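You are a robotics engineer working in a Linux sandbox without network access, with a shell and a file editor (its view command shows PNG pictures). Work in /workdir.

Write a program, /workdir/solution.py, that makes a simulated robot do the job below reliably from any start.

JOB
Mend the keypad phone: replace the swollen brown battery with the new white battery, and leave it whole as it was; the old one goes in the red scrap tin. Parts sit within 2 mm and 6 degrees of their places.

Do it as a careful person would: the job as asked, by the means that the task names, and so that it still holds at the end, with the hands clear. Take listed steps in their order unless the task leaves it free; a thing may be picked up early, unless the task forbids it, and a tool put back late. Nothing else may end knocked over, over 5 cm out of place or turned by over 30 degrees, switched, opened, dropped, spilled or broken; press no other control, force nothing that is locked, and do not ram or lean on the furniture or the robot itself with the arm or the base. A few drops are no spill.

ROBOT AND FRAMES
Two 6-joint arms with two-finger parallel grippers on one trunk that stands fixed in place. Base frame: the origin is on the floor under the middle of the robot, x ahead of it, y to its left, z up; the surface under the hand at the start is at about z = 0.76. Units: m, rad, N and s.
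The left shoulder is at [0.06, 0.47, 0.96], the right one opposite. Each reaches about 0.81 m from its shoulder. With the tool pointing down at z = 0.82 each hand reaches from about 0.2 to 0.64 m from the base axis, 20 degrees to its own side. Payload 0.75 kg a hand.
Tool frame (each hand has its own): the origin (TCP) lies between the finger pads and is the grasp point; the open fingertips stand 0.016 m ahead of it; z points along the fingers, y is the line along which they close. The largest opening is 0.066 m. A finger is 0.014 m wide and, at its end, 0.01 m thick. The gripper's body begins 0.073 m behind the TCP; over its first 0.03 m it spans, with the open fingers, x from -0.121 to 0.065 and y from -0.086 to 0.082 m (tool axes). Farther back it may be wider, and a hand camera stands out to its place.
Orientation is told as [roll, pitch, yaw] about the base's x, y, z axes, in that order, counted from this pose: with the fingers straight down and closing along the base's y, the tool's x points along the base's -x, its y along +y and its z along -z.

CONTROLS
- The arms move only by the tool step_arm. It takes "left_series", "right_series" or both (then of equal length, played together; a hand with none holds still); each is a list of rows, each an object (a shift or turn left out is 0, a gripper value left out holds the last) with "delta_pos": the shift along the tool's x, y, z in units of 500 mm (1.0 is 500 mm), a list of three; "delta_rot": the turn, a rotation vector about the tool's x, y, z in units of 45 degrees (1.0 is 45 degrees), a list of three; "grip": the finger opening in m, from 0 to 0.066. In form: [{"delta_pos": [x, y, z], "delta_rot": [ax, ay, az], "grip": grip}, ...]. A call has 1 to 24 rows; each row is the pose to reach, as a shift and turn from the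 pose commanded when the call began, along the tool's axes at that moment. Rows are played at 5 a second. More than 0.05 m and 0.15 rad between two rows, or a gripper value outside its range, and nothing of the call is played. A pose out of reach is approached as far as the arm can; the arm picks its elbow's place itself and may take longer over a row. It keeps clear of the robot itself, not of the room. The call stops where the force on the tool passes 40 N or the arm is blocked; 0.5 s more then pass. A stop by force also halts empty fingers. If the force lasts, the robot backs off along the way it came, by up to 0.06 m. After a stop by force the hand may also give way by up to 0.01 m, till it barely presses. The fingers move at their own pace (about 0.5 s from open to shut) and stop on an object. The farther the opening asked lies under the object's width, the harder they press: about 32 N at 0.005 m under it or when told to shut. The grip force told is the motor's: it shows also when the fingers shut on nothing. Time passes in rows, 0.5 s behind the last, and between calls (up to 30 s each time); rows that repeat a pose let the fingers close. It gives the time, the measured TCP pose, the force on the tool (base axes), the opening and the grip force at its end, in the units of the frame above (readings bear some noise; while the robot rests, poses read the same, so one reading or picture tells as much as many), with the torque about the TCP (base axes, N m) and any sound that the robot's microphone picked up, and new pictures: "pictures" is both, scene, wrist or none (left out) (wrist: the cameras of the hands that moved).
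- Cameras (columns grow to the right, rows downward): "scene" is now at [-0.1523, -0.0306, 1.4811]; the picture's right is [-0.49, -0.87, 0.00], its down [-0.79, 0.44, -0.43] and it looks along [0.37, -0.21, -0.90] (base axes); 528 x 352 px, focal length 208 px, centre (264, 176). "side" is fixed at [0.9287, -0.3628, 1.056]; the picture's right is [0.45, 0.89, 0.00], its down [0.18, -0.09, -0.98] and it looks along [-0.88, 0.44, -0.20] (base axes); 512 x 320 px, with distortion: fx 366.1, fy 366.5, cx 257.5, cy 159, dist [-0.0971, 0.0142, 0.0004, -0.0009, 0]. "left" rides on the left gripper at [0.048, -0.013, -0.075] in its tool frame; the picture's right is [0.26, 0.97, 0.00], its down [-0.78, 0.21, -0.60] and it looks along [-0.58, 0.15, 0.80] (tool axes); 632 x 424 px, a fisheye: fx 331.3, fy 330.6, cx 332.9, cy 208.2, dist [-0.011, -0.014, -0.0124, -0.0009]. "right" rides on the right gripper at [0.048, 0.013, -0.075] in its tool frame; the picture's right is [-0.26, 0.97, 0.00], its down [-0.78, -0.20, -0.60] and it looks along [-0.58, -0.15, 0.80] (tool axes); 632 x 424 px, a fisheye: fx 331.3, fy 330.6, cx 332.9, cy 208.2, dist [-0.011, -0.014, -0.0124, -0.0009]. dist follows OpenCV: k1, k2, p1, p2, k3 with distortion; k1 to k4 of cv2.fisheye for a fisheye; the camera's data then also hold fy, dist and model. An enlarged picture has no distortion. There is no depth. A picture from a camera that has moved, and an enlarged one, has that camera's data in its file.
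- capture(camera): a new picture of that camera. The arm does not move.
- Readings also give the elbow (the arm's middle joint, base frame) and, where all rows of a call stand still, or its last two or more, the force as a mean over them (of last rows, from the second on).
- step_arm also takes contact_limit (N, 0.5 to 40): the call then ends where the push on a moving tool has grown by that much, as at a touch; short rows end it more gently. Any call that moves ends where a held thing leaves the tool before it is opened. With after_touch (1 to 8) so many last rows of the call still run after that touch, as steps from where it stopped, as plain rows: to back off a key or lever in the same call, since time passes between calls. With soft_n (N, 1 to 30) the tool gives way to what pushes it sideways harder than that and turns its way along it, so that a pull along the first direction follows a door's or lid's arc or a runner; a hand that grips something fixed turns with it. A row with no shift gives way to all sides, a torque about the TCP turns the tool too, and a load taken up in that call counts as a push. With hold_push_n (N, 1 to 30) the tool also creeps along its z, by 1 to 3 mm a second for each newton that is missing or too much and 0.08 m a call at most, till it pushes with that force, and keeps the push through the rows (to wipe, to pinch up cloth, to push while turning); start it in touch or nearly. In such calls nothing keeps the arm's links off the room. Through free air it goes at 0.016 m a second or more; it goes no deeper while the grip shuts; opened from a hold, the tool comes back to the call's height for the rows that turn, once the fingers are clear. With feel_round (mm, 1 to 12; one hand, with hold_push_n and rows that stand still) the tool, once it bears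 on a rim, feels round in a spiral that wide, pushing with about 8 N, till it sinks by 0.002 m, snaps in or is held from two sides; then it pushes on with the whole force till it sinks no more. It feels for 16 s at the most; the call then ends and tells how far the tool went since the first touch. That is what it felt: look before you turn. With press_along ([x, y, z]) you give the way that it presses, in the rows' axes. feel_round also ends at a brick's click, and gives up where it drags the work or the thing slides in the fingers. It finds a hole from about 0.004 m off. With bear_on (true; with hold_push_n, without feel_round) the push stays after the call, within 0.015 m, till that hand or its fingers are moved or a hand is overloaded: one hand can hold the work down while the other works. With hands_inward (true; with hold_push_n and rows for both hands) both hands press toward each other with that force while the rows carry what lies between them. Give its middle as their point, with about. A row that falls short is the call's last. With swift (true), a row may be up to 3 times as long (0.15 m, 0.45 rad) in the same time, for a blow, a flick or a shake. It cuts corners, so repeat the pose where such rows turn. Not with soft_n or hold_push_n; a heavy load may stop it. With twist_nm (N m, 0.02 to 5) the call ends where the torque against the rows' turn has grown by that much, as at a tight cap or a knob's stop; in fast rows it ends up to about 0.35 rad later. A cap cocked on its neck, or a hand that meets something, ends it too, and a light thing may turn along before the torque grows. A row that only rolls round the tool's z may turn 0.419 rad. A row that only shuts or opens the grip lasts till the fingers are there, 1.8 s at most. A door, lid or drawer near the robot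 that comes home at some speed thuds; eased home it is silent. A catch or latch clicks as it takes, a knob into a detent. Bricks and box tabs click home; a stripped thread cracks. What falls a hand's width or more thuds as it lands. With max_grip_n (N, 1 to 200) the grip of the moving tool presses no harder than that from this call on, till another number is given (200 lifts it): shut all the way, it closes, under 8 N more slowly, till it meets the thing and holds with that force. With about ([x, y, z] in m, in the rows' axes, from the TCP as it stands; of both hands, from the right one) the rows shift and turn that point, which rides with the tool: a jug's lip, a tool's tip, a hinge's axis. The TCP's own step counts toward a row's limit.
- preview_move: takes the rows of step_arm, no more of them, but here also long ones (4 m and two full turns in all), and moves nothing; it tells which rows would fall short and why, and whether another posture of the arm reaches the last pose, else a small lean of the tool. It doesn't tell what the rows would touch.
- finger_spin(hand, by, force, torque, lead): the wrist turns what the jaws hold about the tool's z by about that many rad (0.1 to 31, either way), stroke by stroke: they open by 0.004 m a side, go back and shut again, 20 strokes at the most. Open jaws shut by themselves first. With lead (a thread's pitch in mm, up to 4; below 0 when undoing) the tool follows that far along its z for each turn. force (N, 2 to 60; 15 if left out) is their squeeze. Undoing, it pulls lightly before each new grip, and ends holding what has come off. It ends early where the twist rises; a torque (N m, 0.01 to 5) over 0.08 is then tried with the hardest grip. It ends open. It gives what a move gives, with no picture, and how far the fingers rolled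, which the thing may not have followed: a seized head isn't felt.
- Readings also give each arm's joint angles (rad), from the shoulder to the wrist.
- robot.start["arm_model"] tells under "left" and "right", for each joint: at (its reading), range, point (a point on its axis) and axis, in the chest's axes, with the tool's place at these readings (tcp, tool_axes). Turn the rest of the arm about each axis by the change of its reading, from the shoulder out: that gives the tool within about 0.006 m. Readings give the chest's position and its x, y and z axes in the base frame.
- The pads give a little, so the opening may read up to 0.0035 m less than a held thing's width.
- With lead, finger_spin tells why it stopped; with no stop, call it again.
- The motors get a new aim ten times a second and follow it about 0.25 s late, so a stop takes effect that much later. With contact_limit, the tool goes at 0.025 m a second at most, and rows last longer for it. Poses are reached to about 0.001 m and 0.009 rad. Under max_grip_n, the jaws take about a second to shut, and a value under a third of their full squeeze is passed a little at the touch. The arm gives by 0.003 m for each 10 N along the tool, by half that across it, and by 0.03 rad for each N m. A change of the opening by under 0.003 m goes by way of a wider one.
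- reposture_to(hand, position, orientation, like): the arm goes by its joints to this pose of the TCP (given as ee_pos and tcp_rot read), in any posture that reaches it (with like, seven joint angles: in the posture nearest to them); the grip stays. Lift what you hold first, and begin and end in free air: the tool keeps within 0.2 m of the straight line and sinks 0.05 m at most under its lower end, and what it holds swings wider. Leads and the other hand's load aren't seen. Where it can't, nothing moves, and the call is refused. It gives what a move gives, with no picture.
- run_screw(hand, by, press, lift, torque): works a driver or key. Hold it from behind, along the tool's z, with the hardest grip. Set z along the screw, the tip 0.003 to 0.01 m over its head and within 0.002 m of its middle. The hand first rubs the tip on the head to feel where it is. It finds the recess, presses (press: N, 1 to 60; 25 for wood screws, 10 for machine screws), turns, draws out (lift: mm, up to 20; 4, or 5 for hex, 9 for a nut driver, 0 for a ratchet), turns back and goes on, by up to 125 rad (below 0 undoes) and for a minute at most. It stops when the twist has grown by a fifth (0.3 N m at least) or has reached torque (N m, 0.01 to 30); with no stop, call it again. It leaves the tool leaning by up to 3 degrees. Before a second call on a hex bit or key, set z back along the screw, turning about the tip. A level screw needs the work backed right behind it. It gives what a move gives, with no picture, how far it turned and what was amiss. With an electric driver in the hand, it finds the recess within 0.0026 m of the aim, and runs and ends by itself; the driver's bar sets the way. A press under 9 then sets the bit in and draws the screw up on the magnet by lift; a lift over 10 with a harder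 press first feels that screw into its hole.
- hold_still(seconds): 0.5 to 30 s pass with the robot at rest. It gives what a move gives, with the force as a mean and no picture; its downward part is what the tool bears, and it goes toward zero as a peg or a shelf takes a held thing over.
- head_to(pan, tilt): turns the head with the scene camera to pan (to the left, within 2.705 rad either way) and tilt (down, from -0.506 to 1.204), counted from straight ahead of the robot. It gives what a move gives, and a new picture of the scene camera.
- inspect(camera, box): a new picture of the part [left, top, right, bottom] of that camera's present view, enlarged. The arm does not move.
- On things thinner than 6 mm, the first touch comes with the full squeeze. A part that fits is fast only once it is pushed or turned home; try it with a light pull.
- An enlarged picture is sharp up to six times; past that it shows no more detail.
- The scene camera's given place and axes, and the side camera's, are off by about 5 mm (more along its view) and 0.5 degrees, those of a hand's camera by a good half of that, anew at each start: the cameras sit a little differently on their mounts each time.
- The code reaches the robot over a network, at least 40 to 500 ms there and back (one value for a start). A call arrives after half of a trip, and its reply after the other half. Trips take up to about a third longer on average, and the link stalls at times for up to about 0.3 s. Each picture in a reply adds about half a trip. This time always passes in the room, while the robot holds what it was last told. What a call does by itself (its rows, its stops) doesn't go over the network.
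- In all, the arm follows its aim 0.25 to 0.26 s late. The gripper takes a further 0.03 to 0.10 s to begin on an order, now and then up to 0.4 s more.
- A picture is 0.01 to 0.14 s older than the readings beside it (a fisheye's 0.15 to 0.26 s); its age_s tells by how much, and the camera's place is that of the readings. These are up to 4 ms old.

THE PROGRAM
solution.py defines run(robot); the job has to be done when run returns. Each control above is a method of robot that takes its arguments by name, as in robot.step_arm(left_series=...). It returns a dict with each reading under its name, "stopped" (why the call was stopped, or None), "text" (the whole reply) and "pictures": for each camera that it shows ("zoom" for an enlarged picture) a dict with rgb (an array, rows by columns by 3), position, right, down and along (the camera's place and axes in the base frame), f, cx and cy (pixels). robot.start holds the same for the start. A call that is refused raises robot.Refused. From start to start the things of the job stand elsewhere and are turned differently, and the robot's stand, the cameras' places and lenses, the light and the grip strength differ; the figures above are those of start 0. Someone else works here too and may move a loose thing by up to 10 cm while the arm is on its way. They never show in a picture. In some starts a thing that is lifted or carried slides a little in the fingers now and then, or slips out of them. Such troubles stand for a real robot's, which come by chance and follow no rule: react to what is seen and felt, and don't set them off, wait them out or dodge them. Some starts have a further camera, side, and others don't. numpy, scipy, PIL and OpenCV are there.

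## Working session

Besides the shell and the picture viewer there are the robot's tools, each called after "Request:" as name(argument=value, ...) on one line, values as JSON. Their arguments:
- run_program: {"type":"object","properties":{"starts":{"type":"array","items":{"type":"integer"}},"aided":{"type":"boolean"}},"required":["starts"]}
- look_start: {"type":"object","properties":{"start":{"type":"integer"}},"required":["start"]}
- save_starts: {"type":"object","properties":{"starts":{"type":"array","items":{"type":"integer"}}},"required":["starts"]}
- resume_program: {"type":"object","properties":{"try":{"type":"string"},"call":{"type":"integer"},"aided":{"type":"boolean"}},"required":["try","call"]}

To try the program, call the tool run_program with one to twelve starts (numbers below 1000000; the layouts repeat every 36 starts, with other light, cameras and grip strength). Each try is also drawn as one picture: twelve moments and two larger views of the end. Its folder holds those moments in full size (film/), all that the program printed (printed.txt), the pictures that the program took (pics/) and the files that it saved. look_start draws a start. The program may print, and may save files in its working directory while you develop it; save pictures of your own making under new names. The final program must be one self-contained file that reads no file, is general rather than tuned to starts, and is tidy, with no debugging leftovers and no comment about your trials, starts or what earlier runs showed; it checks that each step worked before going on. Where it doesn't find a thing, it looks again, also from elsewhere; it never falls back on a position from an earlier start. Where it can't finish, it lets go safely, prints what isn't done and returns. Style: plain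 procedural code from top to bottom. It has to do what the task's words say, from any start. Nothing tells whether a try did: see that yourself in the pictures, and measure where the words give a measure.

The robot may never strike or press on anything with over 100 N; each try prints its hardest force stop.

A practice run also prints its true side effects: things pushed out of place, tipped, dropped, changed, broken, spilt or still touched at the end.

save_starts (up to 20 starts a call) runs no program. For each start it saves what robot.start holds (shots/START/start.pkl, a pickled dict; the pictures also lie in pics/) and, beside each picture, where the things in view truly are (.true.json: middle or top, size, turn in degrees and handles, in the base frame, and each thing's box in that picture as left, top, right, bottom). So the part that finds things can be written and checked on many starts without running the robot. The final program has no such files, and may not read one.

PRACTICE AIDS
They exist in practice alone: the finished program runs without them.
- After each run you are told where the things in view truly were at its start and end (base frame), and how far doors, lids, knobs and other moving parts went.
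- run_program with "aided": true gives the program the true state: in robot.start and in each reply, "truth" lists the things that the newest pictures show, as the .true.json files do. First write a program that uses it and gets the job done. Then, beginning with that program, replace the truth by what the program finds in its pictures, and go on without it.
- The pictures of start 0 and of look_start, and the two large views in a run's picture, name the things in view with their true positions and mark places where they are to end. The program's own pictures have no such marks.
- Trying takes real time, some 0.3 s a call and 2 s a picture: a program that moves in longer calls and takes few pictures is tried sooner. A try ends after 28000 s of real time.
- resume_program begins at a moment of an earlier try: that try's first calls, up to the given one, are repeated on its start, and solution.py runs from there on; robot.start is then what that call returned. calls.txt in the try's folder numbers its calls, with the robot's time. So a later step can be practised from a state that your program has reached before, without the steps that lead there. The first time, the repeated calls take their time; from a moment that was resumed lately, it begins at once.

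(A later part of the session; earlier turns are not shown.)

```bash
cd /workdir && cat a_things.py a_see.py a_find.py
```

```text
# ---------------------------------------------------------------- the things
# A thing's frame lies in the middle of its top, x along its length: the phone's at its cover, toward its head,
# a battery's toward its contacts. Drawings are in mm. A colour is brightness, green over red and green over blue.

# How the colour steps at an edge, the colours of patches as against the bare table, and the table's own.
BRIGHT, GREENER, GREYER = np.array([1.0, 0, 0]), np.array([0, 0.5, 0]), np.array([0, 1.5, -1.0])
TEAL, GREY, PALE, RED = (0.45, 0.57, -0.08), (-0.13, 0.09, -0.06), (0.05, 0.1, -0.08), (0.07, -0.42, 0)
WHITE, BEIGE, BLACK, GOLD = (0.9, 0.11, -0.07), (0.65, 0.08, 0.03), (-0.25, 0.1, -0.07), (0.6, 0, 0.12)
WOOD = (0, -0.11, 0.08)
DULL, REDDISH, TEALISH, BLUISH, GREENISH = range(5)


def lines(ends, kind, step=1.5):
    """Points along straight edges, each with its direction and the colour step from its right to its left."""
    rows = []
    for a, b in np.array(ends, float):
        length = np.linalg.norm(b - a)
        n = int(length / step) + 1
        rows += [[*(a + (b - a) * (k + 0.5) / n) / 1000, *(b - a) / length, *kind] for k in range(n)]
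    return np.array(rows)


def oblong(x0, x1, y0, y1, z):
    c = [(x0, y0, z), (x1, y0, z), (x1, y1, z), (x0, y1, z)]
    return [(c[k], c[(k + 1) % 4]) for k in range(4)]


def outline(x0, x1, width, radius, top, bottom, bevel, kind, eye):
    """The silhouette of a rounded slab as the eye sees it."""
    E = []
    for k, (a, b) in enumerate(oblong(x0 + radius, x1 - radius, radius - width / 2, width / 2 - radius, top)):
        angles = (k - 1 + np.linspace(0, 1, 5 if radius > 2 else 2)) * np.pi / 2
        arc = [np.add(b, radius * np.array([np.cos(t), np.sin(t), 0])) for t in angles]
        E += [lines([(arc[0] + np.subtract(a, b), arc[0])], kind, 2), lines(list(zip(arc, arc[1:])), kind, 3)]
    E = np.vstack(E)
    out = np.cross(E[:, 3:6], [0, 0, 1])
    ray = eye - E[:, :3]
    facing = (ray * out).sum(1)
    slope = np.arctan2(np.abs(facing), ray[:, 2])
    E[:, :3] -= out * (bevel / 1000 * (1 - np.cos(slope)))[:, None]
    inset = bevel * (1 - np.sin(slope))
    E[:, 2] = np.where(facing > 0, bottom + inset, top - inset) / 1000
    return E


def cover_edges(eye):
    return outline(-39.35, 39.35, 50, 5.8, 0, -8.8, 0.7, GREENER, eye)


def tin_edges(eye):
    return outline(-60, 60, 90, 8, 0, -28, 1, -GREENER, eye)


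def battery_edges(eye):
    """A battery's rim, its black band and its contacts."""
    top = lines(oblong(-26.3, 26.3, -16.7, 16.7, -0.1), BRIGHT, 2)
    ray = eye - top[:, :3]
    over_side = (np.cross(top[:, 3:6], [0, 0, 1]) * ray).sum(1) > 0.2 * ray[:, 2]
    rim = np.vstack([outline(-26.6, 26.6, 34, 0.8, 0, -5, 0.2, BRIGHT, eye), top[over_side]])
    E = [rim[(rim[:, 0] < 0.019) | (rim[:, 2] < -0.002)], lines([((18.8, -16, 0), (18.8, 16, 0))], BRIGHT)]
    for y in (-4, -8, -12):
        a, _, b, c = oblong(21.8, 25.6, y - 1.35, y + 1.35, 0)
        E.append(lines([a, b, c], BRIGHT, 1))
    return np.vstack(E)


def face_edges(eye):
    """Those of a battery's edges that show when it lies in the bay."""
    E = battery_edges(eye)
    return E[E[:, 2] > -0.002]


def head_edges(eye):
    """The rim of the phone's head, and its speaker's slots."""
    rim = outline(-39.3, 76.55, 50, 7.6, 0, -14.3, 2.1, GREYER, eye)
    slots = [lines(oblong(44.85, 51.9, y - 0.65, y + 0.65, 0), BRIGHT, 2.5) for y in range(-9, 10, 3)]
    return np.vstack([rim[rim[:, 0] > 0.046]] + slots)


def whole_edges(eye):
    cover, seam = cover_edges(eye), lines([((39.1, -17, -0.3), (39.1, 17, -0.3))], GREENER, 2)
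    return np.vstack([cover[cover[:, 0] < 0.035], seam, head_edges(eye)])


def open_edges(eye):
    """The open phone's head, body, contacts and the walls of its bay."""
    body = outline(-39.3, 76.55, 50, 7.6, -6.9, -14.3, 1.7, GREYER, eye)
    contacts = [lines(oblong(26.5, 29.4, y - 1.15, y + 1.15, -4.15)[:3], BRIGHT) for y in (-4, -8, -12)]
    walls = [((-29.3, -17, -4.1), (-29.3, 17, -4.1)), ((26.4, 17, -4.1), (26.4, -1, -4.1))]
    for a, b in ((-27.5, -16.4), (12.5, 25)):
        walls += [((a, 18.35, -4.1), (b, 18.35, -4.1)), ((b, -18.35, -4.1), (a, -18.35, -4.1))]
    return np.vstack([head_edges(eye), body[body[:, 0] < 0.034], *contacts, lines(walls, BRIGHT)])


def empty_edges(eye):
    labels = oblong(-23.45, -3.4, -14, 14, -8) + oblong(4.45, 20.5, -13, 13, -8)
    return np.vstack([open_edges(eye), lines(labels, BRIGHT, 2.3)])


def loaded_edges(eye):
    return np.vstack([open_edges(eye), face_edges(eye - BAY[:3, 3]) + np.r_[BAY[:3, 3], [0] * 6]])


def battery_looks(colour, x=0, top=0, bottom=5):
    """Like all looks, patches in the order of painting: their bounds in x, y and depth, and their colour."""
    return [(x - 26.5, x + 26.5, -17, 17, top, bottom, colour),
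            (x + 19, x + 26, -16.6, 16.6, top, top, BLACK),
            (x + 22, x + 26.5, -13, -3, top, top, GOLD),
            (x - 21, x - 14.4, -10.3, 10.3, top, top, (0.55, 0.1, -0.07))]


BODY = [(-39.3, 76.7, -25, 25, 7, 16, GREY), (-37, -29, -19, 19, 4, 4, PALE),
        (26, 35, -22, 22, 4, 4, PALE), (26, 29.4, -13, -3, 4, 4, GOLD)]
HEAD = [(39.3, 76.7, -25, 25, 0, 7, GREY), (44.4, 51.4, -9.6, 9.6, 0, 0, (0.25, 0.1, -0.07))]
LABELS = [(-23.5, -3.4, -14, 14, 8, 8, WHITE), (4.5, 20.5, -13, 13, 8, 8, (0.6, 0.08, -0.04))]

# A thing's box holds its least and most x, half its width and its height. It is gripped at one of its grips (the
# first by choice), so deep and so hard; a loose one also elsewhere. Its mark is a place along it, a tint, and the
# least of that tint that shows there. The weight evens out the scores of the phone's forms.
COVER = dict(name='cover', box=(-0.0393, 0.0393, 0.025, 0.0085), grips=[0], depth=0.0065, squeeze=20, loose=True,
             edges=cover_edges, looks=[(-39.3, 39.3, -25, 25, 0, 8, TEAL)], hues=[TEALISH])
NEW = dict(name='new battery', box=(-0.0265, 0.0265, 0.017, 0.0053), grips=[0], depth=0.0043, squeeze=15, loose=True,
           edges=battery_edges, looks=battery_looks(WHITE), hues=[DULL], mark=(0.002, [0, 0, -1], 0.008))
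OLD = dict(NEW, name='old battery', looks=battery_looks(BEIGE), mark=(0.002, [0, 0, 1], -0.008))
TIN = dict(name='tin', box=(-0.06, 0.06, 0.045, 0.028),
           edges=tin_edges, looks=[(-60, 60, -45, 45, 0, 18, RED)], hues=[REDDISH])
EMPTY = dict(name='phone', box=(-0.0393, 0.0767, 0.025, 0.016), grips=[0.048, 0.015], depth=0.012, squeeze=30,
             loose=False, edges=empty_edges, looks=BODY + LABELS + HEAD, hues=[DULL], mark=(0.06, [0, 1, 0], 0.045),
             weight=1.06)
WITH_OLD = dict(EMPTY, edges=loaded_edges, looks=BODY + battery_looks(BEIGE, -1.2, 3, 3) + HEAD, weight=1)
WITH_NEW = dict(WITH_OLD, looks=BODY + battery_looks(WHITE, -1.2, 3, 3) + HEAD)
WHOLE = dict(EMPTY, edges=whole_edges, looks=BODY + HEAD + COVER['looks'], hues=[DULL, TEALISH], weight=0.78)

BAY = frame([-0.0012, 0, -0.0032])  # the battery's place in the phone
ON_HEAD = np.array([0.055, 0, 0])   # where the phone can be held down
BENCH = frame([0.42, 0, TABLE])     # the middle of what both hands reach


def corners(thing, margin=0):
    x0, x1, y, depth = thing['box']
    return np.array([[a, b, c] for a in (x0 - margin, x1 + margin) for b in (-y - margin, y + margin)
                     for c in (0, -depth)])


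def footprint(thing):
    x0, x1, y, _ = thing['box']
    return np.array([[a, b, 0] for a in np.linspace(x0, x1, 7) for b in np.linspace(-y, y, 4)])


def on_table(thing, T):
    """The pose of a thing that lies flat on the table under T."""
    return level(heading(T), [*T[:2, 3], TABLE + thing['box'][3]])


def lies_on(phone, thing, T):
    """Whether a thing at T reaches over the phone."""
    x0, x1, y, _ = WHOLE['box']
    P = apply(inv(phone) @ T, footprint(thing))
    return np.any((P[:, 0] > x0) & (P[:, 0] < x1) & (np.abs(P[:, 1]) < y))


# ---------------------------------------------------------------- pictures

def pixels(pic, P):
    """Where points, given in the camera's frame, lie in its picture."""
    x, y, z = P[..., 0], P[..., 1], P[..., 2]
    if pic.get('model') == 'fisheye':
        r = np.hypot(x, y) + 1e-12
        t = np.arctan2(r, z)
        g = t * np.polyval([*pic['dist'][::-1], 1], t * t) / r
    else:
        g = 1 / np.maximum(z, 1e-4)
    return np.stack([pic['cx'] + pic['f'] * x * g, pic['cy'] + pic.get('fy', pic['f']) * y * g], -1)


def sample(img, uv):
    uv = uv.astype(np.float32)
    return cv2.remap(img, uv[..., 0], uv[..., 1], cv2.INTER_LINEAR, borderMode=cv2.BORDER_REPLICATE)


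def coloured(pic):
    r, g, b = cv2.split(cv2.GaussianBlur(pic['rgb'].astype(np.float32), (0, 0), 0.8) + 12)
    light = r + g + b
    return dict(pic, colours=np.dstack([light / np.median(light), (g - r) / (g + r), (g - b) / (g + b)]))


def zoom(robot, camera, lens, P):
    """An enlarged picture that holds the points P, given in the camera's frame."""
    uv = pixels(lens, P)
    size = lens['rgb'].shape[1::-1]
    lo = np.clip(uv.min(0), 0, np.subtract(size, 40))
    hi = np.clip(uv.max(0), lo + 40, size)
    return coloured(robot.inspect(camera=camera, box=[int(v) for v in (*lo, *hi)])['pictures']['zoom'])


def unhidden(pic, bodies):
    """A mask of what these convex bodies, given in the camera's frame, leave free."""
    free = np.ones(pic['rgb'].shape[:2], np.float32)
    for P in bodies:
        cv2.fillConvexPoly(free, cv2.convexHull(np.clip(pixels(pic, P), -2e4, 2e4).astype(np.int32)), 0)
    free[:3], free[-3:], free[:, :3], free[:, -3:] = 0, 0, 0, 0
    return free


def without(pic, thing, T, margin):
    """The picture with a thing at T masked out."""
    return dict(pic, free=pic['free'] * unhidden(pic, [apply(inv(pic['place']) @ T, corners(thing, margin))]))


def hand_picture(robot, hand, P):
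    """The hand camera's picture of the points P, with the fingers masked out."""
    place = hand['pose'] @ hand['eye']
    pic = zoom(robot, hand['name'], robot.start['pictures'][hand['name']], apply(inv(place), P))
    y = hand['opening'] / 2
    finger = np.array([[side * x, y + out, z] for side in (-1, 1) for x, z, outs in
                       ((0.0062, 0.001, (-0.001, 0.003)), (0.02, -0.045, (-0.001, 0.025))) for out in outs])
    fingers = [apply(inv(hand['eye']), TIP_IN_VIEW + finger * [1, side, 1]) for side in (-1, 1)]
    return dict(pic, place=place, free=unhidden(pic, fingers))


def scene_picture(robot, T, length, width):
    """The scene camera's picture of the table around T."""
    lens = robot.head_to(pan=0, tilt=0.95)['pictures']['scene']
    part = np.array([[T[0, 3] + x * length, T[1, 3] + y * width, TABLE] for x in (-0.5, 0.5) for y in (-0.5, 0.5)])
    pic = zoom(robot, 'scene', lens, apply(inv(camera_pose(lens)), part))
    return dict(pic, place=camera_pose(pic), free=unhidden(pic, []))


# ---------------------------------------------------------------- matching a thing's looks

def overhead(pic, plane, reach, cell):
    """The picture's colours on a square of the plane, less the bare table's, and where the picture shows it."""
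    s = np.arange(-round(reach / cell), round(reach / cell) + 1) * cell
    x, y = np.meshgrid(s, s)
    uv = pixels(pic, apply(inv(pic['place']) @ plane, np.dstack([x, y, 0 * x])))
    blur = 0.4 * np.linalg.norm(np.diff(uv[len(s) // 2, len(s) // 2:][:2], axis=0))
    C = sample(cv2.GaussianBlur(pic['colours'], (0, 0), np.clip(blur, 0.3, 8)), uv)
    C[..., 0] = np.log(C[..., 0])
    shown = sample(pic['free'], uv) > 0.99
    brown = shown & (C[..., 1] < -0.045) & (C[..., 1] > -0.22)
    C -= np.median(C[brown], 0) if brown.sum() > 50 else np.float32(WOOD)
    return C * shown[..., None], shown


def bare(C):
    return (np.abs(C[..., 1]) < 0.045) & (np.abs(C[..., 2]) < 0.06)


def hues(C):
    red, green = C[..., 1] < -0.11, C[..., 1] > 0.2
    return np.select([red, green & (C[..., 2] < -0.08 - 0.1 * C[..., 1]), green & (C[..., 2] > 0.07), green],
                     [REDDISH, BLUISH, GREENISH, TEALISH], DULL)


def evened(colours):
    """Scales colours so that faint differences count beside strong ones."""
    return (np.arcsinh(np.multiply(colours, [1, 20, 15])) * [3, 1, 1]).astype(np.float32)


def drawing(thing, slant, cell):
    """The thing on the bare table, with the sides that show at this slant, and the drawing's first corner."""
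    P = corners(thing, 0.007)
    P = P[:, :2] - P[:, 2:] * slant
    x, y = np.meshgrid(*(np.arange(lo, hi, cell) for lo, hi in zip(P.min(0), P.max(0))))
    img = np.zeros(x.shape + (3,), np.float32)
    for x0, x1, y0, y1, top, bottom, colour in thing['looks']:
        for depth in np.linspace(bottom, top, (bottom - top + 7) // 4):
            u, v = x * 1000 - depth * slant[0], y * 1000 - depth * slant[1]
            inside = np.array([np.minimum(u - x0, x1 - u), np.minimum(v - y0, y1 - v)]) / cell / 1000
            shaded = np.subtract(colour, [0.45 if depth > top else 0, 0, 0])
            img += np.clip(inside + 0.5, 0, 1).prod(0)[..., None] * (evened(shaded) - img)
    return img - img.mean((0, 1)), P.min(0)


def likeness(img, squared, shown, D):
    """How well the drawing D matches the shown part of an image at each place, from about -1 to 1."""
    match = cv2.matchTemplate(img, D, cv2.TM_CCORR)
    sums, squares, area = (cv2.boxFilter(v, -1, D.shape[1::-1], anchor=(0, 0), normalize=False)
                           [:match.shape[0], :match.shape[1]] for v in (img, squared, shown + 1e-3))
    drawn = np.dstack([cv2.matchTemplate(shown, v, cv2.TM_CCORR) for v in (*cv2.split(D), (D * D).sum(2))])
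    spread = squares + drawn[..., 3] - ((sums ** 2).sum(2) + (drawn[..., :3] ** 2).sum(2)) / area
    return 2.1 * (match - (sums * drawn[..., :3]).sum(2) / area) / (spread + 0.1 * (D * D).sum())


def search(pic, thing, guess, reach, yaws, cell):
    """The score and pose of the best match of the thing's drawing, near the guess and in its plane."""
    C, shown = overhead(pic, guess, reach + np.linalg.norm(corners(thing, 0.015), axis=1).max(), cell)
    C = evened(C) * cv2.blur(np.isin(hues(C), thing['hues']).astype(np.float32), (3, 3))[..., None]
    layers = [C, (C * C).sum(2), shown.astype(np.float32)]
    n, best = len(C) // 2, (-1, guess)
    for yaw in yaws:
        plane = guess @ level(yaw)
        eye = (inv(plane) @ pic['place'])[:3, 3]
        D, corner = drawing(thing, np.clip(eye[:2] / eye[2], -1.5, 1.5), cell)
        turned = cv2.getRotationMatrix2D((n, n), np.degrees(yaw), 1)
        score = likeness(*(cv2.warpAffine(layer, turned, C.shape[:2]) for layer in layers), D)
        x, y = np.meshgrid(*((np.arange(m) - n) * cell - c for m, c in zip(score.shape[::-1], corner)))
        k = np.argmax(np.where(np.hypot(x, y) <= reach, score, -1))
        if score.flat[k] > best[0]:
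            best = (score.flat[k], plane @ frame([x.flat[k], y.flat[k], 0]))
    return best


def has_mark(pic, thing, T):
    """Whether the thing's tint shows at T. It tells the batteries apart, and the phone from its loose parts."""
    if 'mark' not in thing:
        return True
    x, tint, least = thing['mark']
    return np.median(overhead(pic, T @ frame([x, 0, 0]), 0.1, 0.002)[0][45:56, 45:56] @ tint) > least


def spy(pic, thing, guess, reach):
    """The score and pose of the thing's best match near the guess, turned any way. It passes over a like thing."""
    for _ in range(2):
        T = search(pic, thing, guess, reach, np.radians(np.arange(0, 360, 15)), 0.003)[1]
        halves = [search(pic, thing, T, 0.008, half + np.radians(np.arange(-9, 10, 3)), 0.001) for half in (0, np.pi)]
        for score, found in sorted(halves, key=lambda match: -match[0]):
            if has_mark(pic, thing, found):
                log('   spy', model_name(thing), reach, float(score), mm(found)[[0, 1, 5]])  #D
                return score * thing.get('weight', 1), found
        log('   spy', model_name(thing), reach, 'passes over', float(score), mm(found)[[0, 1, 5]])  #D
        pic = without(pic, thing, T, 0.004)
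    return 0, guess


# ---------------------------------------------------------------- fitting a thing's edges

def across(pic, T, E):
    """The edge points in the picture, with the ways along and across their edges."""
    uv = pixels(pic, apply(T, E[:, :3]))
    t = pixels(pic, apply(T, E[:, :3] + 1e-4 * E[:, 3:6])) - uv
    t /= np.linalg.norm(t, axis=1, keepdims=True) + 1e-12
    return uv, t, t[:, ::-1] * [1, -1]


def edge_steps(pic, T, E, reach):
    """For each edge point: the best fitting colour step within reach across it, that way, and the step's strength."""
    uv, t, n = across(pic, T, E)
    s = np.arange(-reach - 1, reach + 1.01, 0.5)
    line = uv[:, None] + s[None, :, None] * n[:, None]
    profile = sum(sample(pic['colours'], line + a * t[:, None]) for a in (-3, -1.5, 0, 1.5, 3)) / 5
    g = ((profile[:, 4:] - profile[:, :-4]) * E[:, None, 6:]).sum(2)
    s = s[2:-2]
    k = np.clip(np.argmax(g * np.exp(-0.5 * (s / reach) ** 2), 1), 1, len(s) - 2)
    a, b, c = (g[np.arange(len(k)), k + i] for i in (-1, 0, 1))
    d = s[k] + 0.5 * np.clip(0.5 * (a - c) / np.minimum(a - 2 * b + c, -1e-6), -1, 1)
    return uv + d[:, None] * n, n, b


def best_shifts(pic, edges, guess, reach, depth=0):
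    """The three distinct shifts of the guess, in its own axes, that lay its edges best on the picture's."""
    T = inv(pic['place']) @ guess
    E = edges(inv(T)[:3, 3])
    steps = [np.arange(-round(r / 0.0006), round(r / 0.0006) + 1) * 0.0006 for r in (reach, reach, depth)]
    shifts = np.stack(np.meshgrid(*steps), -1).reshape(-1, 3)
    n = 3 * across(pic, T, E)[2]
    uv = pixels(pic, apply(T, E[None, :, :3] + shifts[:, None]))
    step = ((sample(pic['colours'], uv + n) - sample(pic['colours'], uv - n)) * E[:, 6:]).sum(2)
    score, best = (np.clip(step, -0.25, 0.25) * sample(pic['free'], uv)).sum(1), []
    for _ in range(3):
        best.append(shifts[score.argmax()])
        score[np.linalg.norm(shifts - best[-1], axis=1) < 0.002] = -np.inf
    return best


def fit(pic, edges, guess, doubt, shift=(0, 0, 0), reaches=(10, 6, 4, 3, 2)):
    """A pose refined by the edges and held near the guess by the doubt (m, rad), and the share of edges that agree."""
    start, sigma = inv(pic['place']) @ guess, np.repeat(doubt, 3)
    x = np.r_[shift, 0, 0, 0] / sigma

    def posed(x):
        return start @ frame(x[:3] * sigma[:3], turn(x[3:] * sigma[3:]))

    def misses(x):
        return ((pixels(pic, apply(posed(x), E[:, :3])) - found) * n).sum(1)

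    for reach in reaches:
        E = edges(inv(posed(x))[:3, 3])
        E = E[sample(pic['free'], pixels(pic, apply(posed(x), E[None, :, :3])))[0] > 0.99]
        if len(E) < 12:
            return guess, 0
        found, n, strength = edge_steps(pic, posed(x), E, reach)
        sure = np.clip(strength / 0.06, 0, 1)
        for _ in range(4):
            r = misses(x)
            J = np.stack([(misses(x + 1e-3 * e) - r) / 1e-3 for e in np.eye(6)], 1)
            w = sure ** 2 / ((reach / 4) ** 2 + r ** 2) / 4
            x = x - np.linalg.solve(J.T @ (J * w[:, None]) + np.eye(6), J.T @ (w * r) + x)
    agrees, lengthwise = (np.abs(misses(x)) < 1) & (sure > 0.4), np.abs(E[:, 3]) > 0.7
    each_way = [agrees[way].mean() + 0.2 for way in (lengthwise, ~lengthwise) if way.sum() > 7]
    return pic['place'] @ posed(x), min([agrees.sum() / max(len(E), 60)] + each_way)


def track(pic, edges, guess, doubt):
    """The pose and share of edges that are known to within some mm."""
    best = (guess, 0)
    for shift in best_shifts(pic, edges, guess, 0.0045):
        found = fit(pic, edges, guess, doubt, shift)
        if found[1] > best[1] + 0.03:
            best = found
        if best[1] >= 0.93:
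            break
    seen(pic, edges, guess, *best)  #D
    return best


def identify(pic, thing, guess, reach, halves=(0,)):
    """Likewise for a thing that is only roughly known and may lie aslant. It fits from starts around its matches."""
    best, rng = (guess, 0), np.random.default_rng(0)
    matches = [search(pic, thing, guess, reach, half + np.radians(np.arange(-15, 16, 3)), 0.001) for half in halves]
    starts = [T for score, T in sorted(matches, key=lambda match: -match[0]) if score > 0.25]
    for k in range(16 * len(starts)):
        start, scatter = best[0] if k % 4 == 3 else starts[k % 4 % len(starts)], float(k > 1)
        start = start @ frame(rng.normal(0, 0.002 * scatter, 3), turn(rng.normal(0, 0.12 * scatter, 3) * [1, 1, 0.1]))
        found = fit(pic, thing['edges'], start, (0.01, 0.1), reaches=(30, 20, 12, 8, 5, 3, 2)[k // 4 % 3:])
        if found[1] > best[1] + 0.03:
            best = found
        if best[1] >= 0.93:
            break
    seen(pic, thing['edges'], guess, *best)  #D
    return best


def follow(pic, thing, guess, doubt, reach):
    """Tracks a thing, and seeks it farther off where that fits badly."""
    best = track(pic, thing['edges'], guess, doubt)
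    found = identify(pic, thing, guess, reach) if best[1] < 0.82 else best
    return found if 1 - found[1] < 0.45 * (1 - best[1]) else best


# ---------------------------------------------------------------- looking with a hand

def find_camera(robot, hand):
    """Finds where the hand's camera really sits, from its view of the open fingertips, till it has had a clear one."""
    if hand['sighted'] > 0.9:
        return
    ends = []
    for side in (-1, 1):
        a, b = (TIP_IN_VIEW * 1000 + [x, side * (hand['opening'] * 500 - 0.1), 0] for x in (5, -5))
        c = a + [0, side * 1.7, 0]
        pairs = (c + [2.4, side * 5.1, -12], c), (a, b), (b, b + [-5.4, side * 1.45, -15])
        ends += [pair[::side] for pair in pairs]
    E = lines(ends, GREYER - BRIGHT, 1.0)
    pic = hand_picture(robot, hand, apply(hand['pose'], E[:, :3] * [2, 1.25, 1]))
    pic['free'] = unhidden(pic, [])
    shift = best_shifts(pic, lambda eye: E, hand['pose'], 0.007, 0.007)[0]
    tool, share = fit(pic, lambda eye: E, hand['pose'], (0.003, 0.002), shift)
    log('eye', hand['name'], mm(inv(hand['pose']) @ tool), share)  #D
    if share > hand['sighted']:
        hand['eye'], hand['sighted'] = inv(tool) @ pic['place'], share


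def span(thing, hold):
    """The width of a thing between the fingers."""
    x0, x1, y, _ = thing['box']
    return x1 - x0 if abs(hold[0, 1]) > 0.7 else 2 * y


def has_hold(hand, thing):
    return abs(hand['opening'] + 0.001 - span(thing, hand['hold'])) < 0.0035


def peer(robot, hand, P=np.zeros((0, 3))):
    """The hand's picture of the points P. It also notes how the load sits in the fingers, and masks the load out."""
    if not hand['load']:
        return hand_picture(robot, hand, P)
    thing, T = hand['load'], hand['pose'] @ hand['held']
    pic = hand_picture(robot, hand, np.vstack([P, apply(T, corners(thing, 0.006))]))
    found, share = follow(pic, thing, T, (0.003, 0.03), 0.012)
    if share < 0.45 or not has_hold(hand, thing):
        raise Setback(f"the {thing['name']} does not sit in the fingers as it should")
    hand['held'] = inv(hand['pose']) @ found
    return without(pic, thing, found, 0.0006)


def look(robot, hand, thing, guess, rough=False):
    """The thing's pose as the hand's camera sees it."""
    pic = peer(robot, hand, apply(guess, corners(thing, 0.03 if rough else 0.008)))
    if not rough:
        T, share = follow(pic, thing, guess, (0.0015, 0.008), 0.025)
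    elif thing['edges'] is battery_edges:
        T, share = identify(pic, thing, spy(pic, thing, guess, 0.035)[1], 0.012, (0, np.pi))
        share = share if has_mark(pic, thing, T) else 0
    else:
        T, share = identify(pic, thing, guess, 0.035)
    if share < (0.62 if rough else 0.5):
        raise Setback(f"the {thing['name']} is not where it was")
    PLACES[thing['name']] = T
    return T


def sits(robot, hand, phone, body, part, place, slack):
    """Whether a part has its place on the phone, each told by its edges. The hand goes where it sees the head, too."""
    hold = hand['hold']
    move(robot, hand, phone @ frame([0.03 if hold[0, 0] > 0 else 0, 0, HOVER]) @ hold, 0.012, WIDE)
    pic = peer(robot, hand, apply(phone, corners(WHOLE, 0.008)))
    phone, share = track(pic, body, phone, (0.0015, 0.008))
    found, part_share = track(pic, part, phone @ place, (0.0015, 0.03))
    log('   sits', mm(inv(phone @ place) @ found), share, part_share)  #D
    return share > 0.55 and part_share > 0.7 and near(found, phone @ place, slack, 30 * slack)


# ---------------------------------------------------------------- finding things on the bench

def park(robot, hand):
    """Draws the hand back and takes it out of the scene camera's view."""
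    if hand['parked']:
        return
    rest = frame([0.30, 0.36 * hand['side'], TABLE + 0.22], DOWN)
    back = (TABLE + 0.08 - hand['pose'][2, 3]) / -hand['pose'][2, 2]
    if back > 0.005:
        move(robot, hand, hand['pose'] @ frame([0, 0, -back]), 0.015)
    move(robot, hand, rest, 0.04, WIDE)
    note(robot.reposture_to(hand=hand['name'], position=rest[:3, 3].tolist(), orientation=[0, 0, 0],
                            like=np.insert(joints_for(hand, rest), 2, 0).tolist()))
    hand.update(aim=between(rest, hand['pose'], 0.5), parked=True)
    find_camera(robot, hand)


def pictures(robot, view, T):
    """The view of the bench and, as more are asked for, a closer one around T and each hand's of its half."""
    yield view
    yield scene_picture(robot, T, 0.34, 0.4)
    for hand in HANDS.values():
        half = np.array([[x, y * hand['side'], 0] for x in (-0.2, 0.2) for y in (-0.08, 0.3)])
        move(robot, hand, frame([0.27, 0.1 * hand['side'], TABLE + 0.27], DOWN), 0.04)
        pic = hand_picture(robot, hand, apply(BENCH, half))
        park(robot, hand)
        yield pic


def find(robot, view, forms, sure):
    """Which of its forms a thing has, and its pose on the table. In doubt it looks again, also from elsewhere."""
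    name, matches = forms[0]['name'], []
    last = PLACES.get(name, BENCH)
    for pic in pictures(robot, view, last):
        for T, reach in ((last, 0.02 if pic is view else 0.13), (BENCH, 0.28)):
            matches += [(*spy(pic, form, on_table(form, T), reach), form) for form in forms]
        score, T, form = max(matches, key=lambda match: match[0])
        if score > sure:
            break
    if score < 0.75 * sure:
        raise Setback(f'the {name} is not to be seen')
    PLACES[name] = T
    return form, T


def survey(robot):
    """The view of the whole bench. It also finds the tin."""
    view = scene_picture(robot, BENCH, 0.46, 0.64)
    VIEWS.append((len(LOG) - 1, dict(PLACES)))  #D
    find(robot, view, [TIN], 0.4)
    return view


def find_part(robot, view, thing):
    """The pose of the cover or of a battery, with the way round and the slant at which a hand saw it last."""
    last = PLACES.get(thing['name'])
    T = find(robot, view, [thing], 0.7)[1]
    if last is not None:
        if abs(swing(last, T)) > np.pi / 2:
            T = T @ level(np.pi)
        if near(T, last, 0.03, 0.6):
            T = level(swing(last, T), T[:3, 3]) @ frame(R=last[:3, :3])
    PLACES[thing['name']] = T
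    return T


def find_in_bay(battery, phone):
    """A battery that the scene shows over the bay, loose unless it lies in it, and its pose as a hand saw it turned."""
    T = phone @ BAY
    last = PLACES.get(battery['name'], T)
    if near(T, last, 0.045):
        T = frame(T[:3, 3], last[:3, :3])
    return dict(battery, loose=not near(T, phone @ BAY, 0.005, 0.3)), T
```

```bash
cd /workdir && cat a_do.py
```

```text
# ---------------------------------------------------------------- handling things

def tool_for(hand, T, place, height=0):
    """The tool's pose that puts the load, or the empty tool, at this height over a place given in the frame T."""
    return T @ raised(place, height) @ inv(hand['held'])


def come_over(robot, hand, thing, T, hold, place=np.eye(4), grip=WIDE):
    """Brings the empty hand over a place on a thing, and gives the thing's pose as that hand sees it."""
    hand['hold'] = hold
    move(robot, hand, raised(T @ place @ hold, HOVER), 0.035, grip)
    find_camera(robot, hand)
    found = look(robot, hand, thing, T, rough=True)
    hand['offset'] = frame(np.clip(found[:3, 3] - T[:3, 3], [-0.02, -0.02, -0.008], [0.02, 0.02, 0.008]))
    return found


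def close_in(robot, hand, thing, T, place, stages, grip=None):
    """Lowers the hand toward a place on a thing, and looks again after each stage: a height, or several in a row."""
    for heights in stages:
        goals = np.array([tool_for(hand, T, place, height) for height in np.atleast_1d(heights)])
        if leeway(hand, joints_for(hand, goals)).min() < 0:
            raise Setback(f"the {thing['name']} is too far off for the {hand['name']} arm")
        move(robot, hand, goals, 0.006, grip, learn=True)
        T = look(robot, hand, thing, T)
        log('   close', hand['name'], heights, gap(tool_for(hand, T, place, np.atleast_1d(heights)[-1]) @ frame(TIP), hand['pose'] @ frame(TIP)) * [1000, 1000, 1000, 57, 57, 57])  #D
    return T


def take(robot, hand, thing, spot, base, T, place=np.eye(4)):
    """Grips a thing that has this place on a base at T, or is that base. Gives up where the fingers are blocked."""
    hold, short = hand['hold'], 0
    for stages in [[0.028, 0.014, 0]] + [[(0.016, 0)]] * 5:
        T = close_in(robot, hand, base, T, place @ hold, stages, span(thing, hold) + SLACK)
        miss = gap(T @ place @ hold @ frame(TIP), hand['pose'] @ frame(TIP))
        short = short + miss[2] if miss[2] > 0.0011 else 0
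        if (abs(miss[2]) < 0.0011 and np.hypot(*miss[:2]) < 0.0025) or short > 0.0075:
            break
    if abs(miss[2]) > min(0.0036, thing['depth'] - 0.0018):
        raise Setback(f"the fingers do not get down to the {thing['name']}")
    set_grip(robot, hand, span(thing, hold) - 0.012, max_grip_n=thing['squeeze'])
    if not has_hold(hand, thing):
        raise Setback(f"the fingers missed the {thing['name']}")
    hand.update(load=thing, held=inv(hold), spot=spot)
    return T


def check_load(robot, hand):
    """Looks at what was lifted, and makes sure that the phone has not come along with its cover."""
    if hand['load'] is not COVER:
        peer(robot, hand)
        return
    pic = peer(robot, hand, apply(hand['pose'] @ hand['held'], corners(WHOLE)))
    if track(pic, head_edges, hand['pose'] @ hand['held'], (0.002, 0.02))[1] > 0.8:
        hand['spot'] = None
        raise Setback('the phone hangs on its cover')


def lift(robot, hand):
    move(robot, hand, raised(hand['pose'], 0.02), 0.003)
    check_load(robot, hand)


def pick_up(robot, hand, thing, T, hold, spot):
    found = come_over(robot, hand, thing, T, hold)
    turned = frame(T[:3, 3], found[:3, :3])
    if abs(swing(T, found)) > 0.4 or (not near(T, found, 1, 0.15) and hold_strain(hand, thing, turned, hold) > UNFIT):
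        raise Setback(f"the {thing['name']} lies otherwise than it seemed")
    if thing['loose']:
        MISSED.append(thing)
    take(robot, hand, thing, spot, thing, found)
    MISSED.clear()
    lift(robot, hand)


def height_over_table(hand, tool):
    """How high the load's lowest corner is with the tool at this pose."""
    return apply(tool @ hand['held'], corners(hand['load']))[:, 2].min() - TABLE - hand['offset'][2, 3]


def carry(robot, hand, goal):
    """Takes the load over its goal, low but clear of the phone and the tin."""
    ends = hand['pose'], goal @ hand['hold']
    way = apply(inv(hand['offset'] @ PLACES['tin']), np.linspace(*((end @ hand['held'])[:3, 3] for end in ends), 30))
    to_tin = np.linalg.norm(np.maximum(np.abs(way[:, :2]) - TIN['box'][1:3], 0), axis=1).min()
    height = 0.042 if to_tin < np.linalg.norm(corners(hand['load']), axis=1).max() + 0.012 else 0.028
    move(robot, hand, [raised(end, height - height_over_table(hand, end)) for end in ends], 0.02)


def release(robot, hand):
    thing = hand['load']
    PLACES[thing['name']] = hand['pose'] @ hand['held']
    hand.update(load=None, held=np.eye(4))
    set_grip(robot, hand, span(thing, hand['hold']) + SLACK)


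def lower(robot, hand):
    """Lowers the load till the soft arm is held up by what bears it, eases off and lets go."""
    landed = raised(hand['pose'], -height_over_table(hand, hand['pose']))
    try:
        for depth in (0.008, 0.014, 0.02):
            move(robot, hand, raised(landed, -depth), 0.004)
            log('   lag', depth, 1000 * (hand['pose'][2, 3] - landed[2, 3] + depth), LOG[-1][2][hand['name'] + '_contact_force'])  #D
            if hand['pose'][2, 3] - landed[2, 3] + depth > 0.006:
                break
        move(robot, hand, hand['pose'])
    finally:
        release(robot, hand)


def lay_down(robot, hand):
    """Lays the load on its spot or, if the way there has failed before, where it is."""
    spot, hand['spot'] = hand['spot'], None
    if spot is not None:
        carry(robot, hand, hand['offset'] @ spot)
    lower(robot, hand)


def clear_hands(robot):
    """Lays down what a hand still holds, and parks both, an empty one first."""
    for hand in sorted(HANDS.values(), key=lambda hand: hand['load'] is not None):
        if hand['load'] and has_hold(hand, hand['load']):
            lay_down(robot, hand)
        elif hand['load']:
            release(robot, hand)
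        park(robot, hand)


def put_aside(robot, view, thing, T, goal):
    """Lays a thing on a free spot from which it can be taken to its goal."""
    clear_hands(robot)
    hand, hold, spot, _ = plan_carry(view, thing, T, goal[None], direct=False)
    pick_up(robot, hand, thing, T, hold, spot)
    lay_down(robot, hand)


def touch(robot, hand, thing, T):
    """Sets the shut fingertips on the middle of a thing. Gives its pose, and the tool's in its frame."""
    tips = touching([0, 0, 0], hand['hold'][:3, :3] @ DOWN)
    set_grip(robot, hand, 0)
    T = close_in(robot, hand, thing, T, tips, [(0.04, 0.026), 0.013])
    move(robot, hand, T @ tips, 0.004)
    return T, tips


def drag(robot, view, thing):
    """Slides a part that the fingers cannot get round to where they have more room."""
    T = find_part(robot, view, thing)
    hand, hold, goal = plan_drag(view, thing, T)
    log('   plan drag', hand['name'], hd(hold), mm(T), mm(goal))  #D
    found, tips = touch(robot, hand, thing, come_over(robot, hand, thing, T, hold))
    press(robot, hand, found @ tips, 8)
    press(robot, hand, hand['offset'] @ goal @ tips, 8, rows=16)
    PLACES[thing['name']] = goal


def seat(robot, hand, form, phone, place):
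    """Lines the load up just over its place on the phone, sets it in and lets go. Each push allows for past drift."""
    carry(robot, hand, phone @ place)
    peer(robot, hand)
    pushes, drift = 0, np.zeros(3)
    for k in range(14):
        phone = close_in(robot, hand, form, phone, place, [(CLEAR + 0.014, CLEAR)])
        miss = gap(phone @ raised(place, CLEAR), hand['pose'] @ hand['held'])
        if np.hypot(*miss[:2]) < 0.0012 + 0.0002 * k and abs(miss[2]) < 0.002 and pushes < 6:
            allowance = np.clip(0.5 * drift, -0.003, 0.003)
            move(robot, hand, frame(-allowance) @ tool_for(hand, phone, place, -0.0015), 0.0025)
            phone = look(robot, hand, form, phone)
            log('   seated', mm(inv(phone @ place) @ hand['pose'] @ hand['held']))  #D
            if 'snap' in HEARD[-1] or near(hand['pose'] @ hand['held'], phone @ place, 0.0025, 0.05):
                release(robot, hand)
                return
            pushes, drift = pushes + 1, drift + gap(phone @ place, hand['pose'] @ hand['held'])[:3]
    raise Setback(f"the {hand['load']['name']} does not go into its place")


def install(robot, view, thing, T, form, phone, place):
    """Takes a loose part to its place on the phone or, if it cannot go there at once, to a spot from which it can."""
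    hand, hold, spot, goal = plan_carry(view, thing, T, (phone @ place)[None], direct=not lies_on(phone, thing, T))
    if goal is None:
        pick_up(robot, hand, thing, T, hold, spot)
        lay_down(robot, hand)
    else:
        # The part will hide some of the phone, so the empty hand sights it first.
        phone = come_over(robot, hand, form, phone, hold, place)
        pick_up(robot, hand, thing, T, hold, spot)
        seat(robot, hand, form, phone, place)


def sight(robot, thing, phone):
    """Brings the best placed hand over the phone, and gives it with the pose at which it sees a thing there."""
    hand, hold = best_way(NEW, phone)
    return hand, come_over(robot, hand, thing, phone, hold)


def is_closed(robot, hand, phone, slack):
    return sits(robot, hand, phone, head_edges, cover_edges, np.eye(4), slack)


# ---------------------------------------------------------------- the job
# A step is called with a fresh view of the bench. It does the next piece of work, or tells that none is left.

def pull_cover(robot, view, T, worker, hold, holder, lean):
    """One hand holds the phone down by its head while the other pulls the cover off."""
    spot = plan_stop(view, COVER, T, [(0, worker, hold)], T[None])[3]
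    log('   worker', worker['name'], hd(hold), 'holder', mm(lean @ frame(R=DOWN))[3:], 'spot', spot is not None and mm(spot)[[0, 1, 5]])  #D
    pinned = come_over(robot, holder, WHOLE, T, lean)
    pinned = close_in(robot, holder, WHOLE, pinned, lean, [0.028, 0.013], grip=0)
    move(robot, worker, raised(T @ hold, HOVER) @ frame([0, 0, -0.06]), 0.035)
    found = come_over(robot, worker, WHOLE, T, hold, grip=span(COVER, hold) + SLACK)
    found = take(robot, worker, COVER, spot, WHOLE, found)
    PLACES.setdefault('home', T)
    pinned = look(robot, holder, WHOLE, pinned)
    move(robot, holder, pinned @ lean, 0.003)
    press(robot, holder, pinned @ lean, 20, rows=6)
    move(robot, worker, found @ frame([0, 0, 0.012]) @ hold, 0.0015)
    move(robot, worker, found @ frame([-0.012, 0, 0.022]) @ hold, 0.004)
    press(robot, holder, pinned @ lean, 0)
    park(robot, holder)
    check_load(robot, worker)
    lay_down(robot, worker)


def unlatch(robot, view, phone):
    """Pulls the cover off or, if that is much easier elsewhere, first moves the phone there."""
    cost, *plan = plan_opening(phone[None], 0)
    shifted, *shift = plan_shift(view, phone) if cost > 0.9 else (UNFIT,)
    log('   plan opening', cost, 'shift', shifted, *[mm(s)[[0, 1, 5]] for s in shift[2:]])  #D
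    if shifted + 0.3 < cost:
        hand, hold, spot = shift
        pick_up(robot, hand, WHOLE, phone, hold, spot)
        PLACES.setdefault('home', phone)
        lay_down(robot, hand)
    elif plan:
        pull_cover(robot, view, *plan)
    else:
        raise Setback('the phone is out of reach')


def open_phone(robot, view):
    form, phone = find(robot, view, [WHOLE, WITH_OLD], 0.55)
    if form is WITH_OLD or 'cover' in PLACES or any(hand['failed'] for hand in HANDS.values()):
        PLACES.setdefault('cover', phone)
        cover = find_part(robot, view, COVER)
        if form is WITH_OLD and not lies_on(phone, COVER, cover):
            return True
        if form is WITH_OLD or not is_closed(robot, *sight(robot, COVER, phone), 0.002):
            put_aside(robot, view, COVER, cover, phone)
            return False
        clear_hands(robot)
    unlatch(robot, view, phone)
    return False


def take_to_tin(robot, view, battery, T):
    """Takes the old battery to the tin or, if it cannot go there at once, to a spot from which it can."""
    tin = PLACES['tin']
    goals = np.vstack([tin @ level(YAWS, [x, 0, -0.0185]) for x in (-0.012, 0, 0.012)])
    hand, hold, spot, goal = plan_carry(view, battery, T, goals)
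    if battery['name'] in PLACES:
        pick_up(robot, hand, battery, T, hold, spot)
    else:
        # Not yet touched, it is in its bay, and the phone's edges tell its place best.
        phone = come_over(robot, hand, WITH_OLD, T @ inv(BAY), hold, BAY)
        take(robot, hand, battery, spot, WITH_OLD, phone, BAY)
        lift(robot, hand)
    if goal is None:
        lay_down(robot, hand)
    else:
        carry(robot, hand, hand['offset'] @ goal)
        found = look(robot, hand, TIN, hand['offset'] @ tin, rough=True)
        close_in(robot, hand, TIN, found, inv(tin) @ goal, [0.025])
        lower(robot, hand)


def scrap_loose_battery(robot, view):
    T = find_part(robot, view, OLD)
    if np.all(np.abs((inv(PLACES['tin']) @ T)[:2, 3]) < [0.048, 0.033]):
        return True
    take_to_tin(robot, view, OLD, T)
    return False


def scrap_old_battery(robot, view):
    form, phone = find(robot, view, [WITH_OLD, EMPTY], 0.65)
    if form is EMPTY:
        return scrap_loose_battery(robot, view)
    take_to_tin(robot, view, *find_in_bay(OLD, phone))
    return False


def fit_new_battery(robot, view):
    form, phone = find(robot, view, [EMPTY, WITH_NEW], 0.72)
    battery, in_bay = find_in_bay(NEW, phone)
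    if form is WITH_NEW:
        hand, found = sight(robot, dict(WITH_NEW, edges=open_edges), phone)
        if sits(robot, hand, found, open_edges, face_edges, BAY, 0.0016):
            return True
        clear_hands(robot)
    T = find_part(robot, view, NEW)
    if form is WITH_NEW and near(T, in_bay, 0.02):
        put_aside(robot, view, battery, in_bay, phone @ BAY)
    else:
        install(robot, view, NEW, T, EMPTY, phone, BAY)
    return False


def press_cover(robot, hand, phone):
    """Presses the cover home. Tells whether it is flush, and has snapped in or had the hardest press."""
    for force in (10, 17, 24):
        phone, tips = touch(robot, hand, WHOLE, phone)
        press(robot, hand, phone @ tips, force)
        log('   press', force, tip_in(hand, phone), LOG[-1][2][hand['name'] + '_contact_force'])  #D
        move(robot, hand, raised(phone @ tips, 0.025), 0.005)
        sounds = ' '.join(HEARD)
        if is_closed(robot, hand, phone, 0.0015) and (sounds.rfind('snap') > sounds.rfind('pop') or force > 20):
            return True
    return False


def put_phone_back(robot, view, phone):
    home = PLACES.get('home', phone)
    if near(phone, home, 0.025, 0.25):
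        return True
    clear_hands(robot)
    hand, hold, spot, goal = plan_carry(view, WHOLE, phone, home[None])
    pick_up(robot, hand, WHOLE, phone, hold, spot if goal is None else goal)
    lay_down(robot, hand)
    return False


def close_phone(robot, view):
    form, phone = find(robot, view, [WITH_NEW, WHOLE], 0.55)
    cover = find_part(robot, view, COVER)
    if form is WITH_NEW:
        install(robot, view, COVER, cover, WITH_NEW, phone, frame([-0.0009, 0, 0]))  # just short of the head
        return False
    hand, found = sight(robot, COVER, phone)
    if is_closed(robot, hand, found, 0.003):
        return press_cover(robot, hand, found) and put_phone_back(robot, view, phone)
    clear_hands(robot)
    put_aside(robot, view, COVER, find_part(robot, view, COVER), phone)
    return False


STEPS = [(open_phone, 'taking the cover off'),
         (scrap_old_battery, 'putting the old battery in the tin'),
         (fit_new_battery, 'fitting the new battery'),
         (close_phone, 'leaving the phone closed and in its place'),
         (scrap_loose_battery, 'making sure that the old battery is still in the tin')]


def carry_out(robot, step):
    """Works at a step till it is seen to be done, and tells whether it is."""
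    for hand in HANDS.values():
        hand['failed'] = []
    MISSED.clear()
    for _ in range(16):
        log(step.__name__, 'call', len(LOG) - 1)  #D
        try:
            clear_hands(robot)
            view = survey(robot)
            if len(MISSED) > 1:
                drag(robot, view, MISSED.pop())
            elif step(robot, view):
                return True
        except (Setback, robot.Refused) as setback:
            log('SETBACK', setback)  #D
            print(f'Setback: {setback}')
            for hand in HANDS.values():
                hand['bias'] = np.zeros(6)
                if not hand['parked']:
                    hand['failed'].append(hand['hold'])
    return False


def run(robot):
    set_up(robot)
    left = list(STEPS)
    while left and carry_out(robot, left[0][0]):
        left.pop(0)
    for _ in range(4):
        try:
            clear_hands(robot)
            break
        except (Setback, robot.Refused) as setback:
            print(f'Setback: {setback}')
    print('Not done: ' + ', '.join(words for _, words in left) if left else 'The phone is mended.')
```

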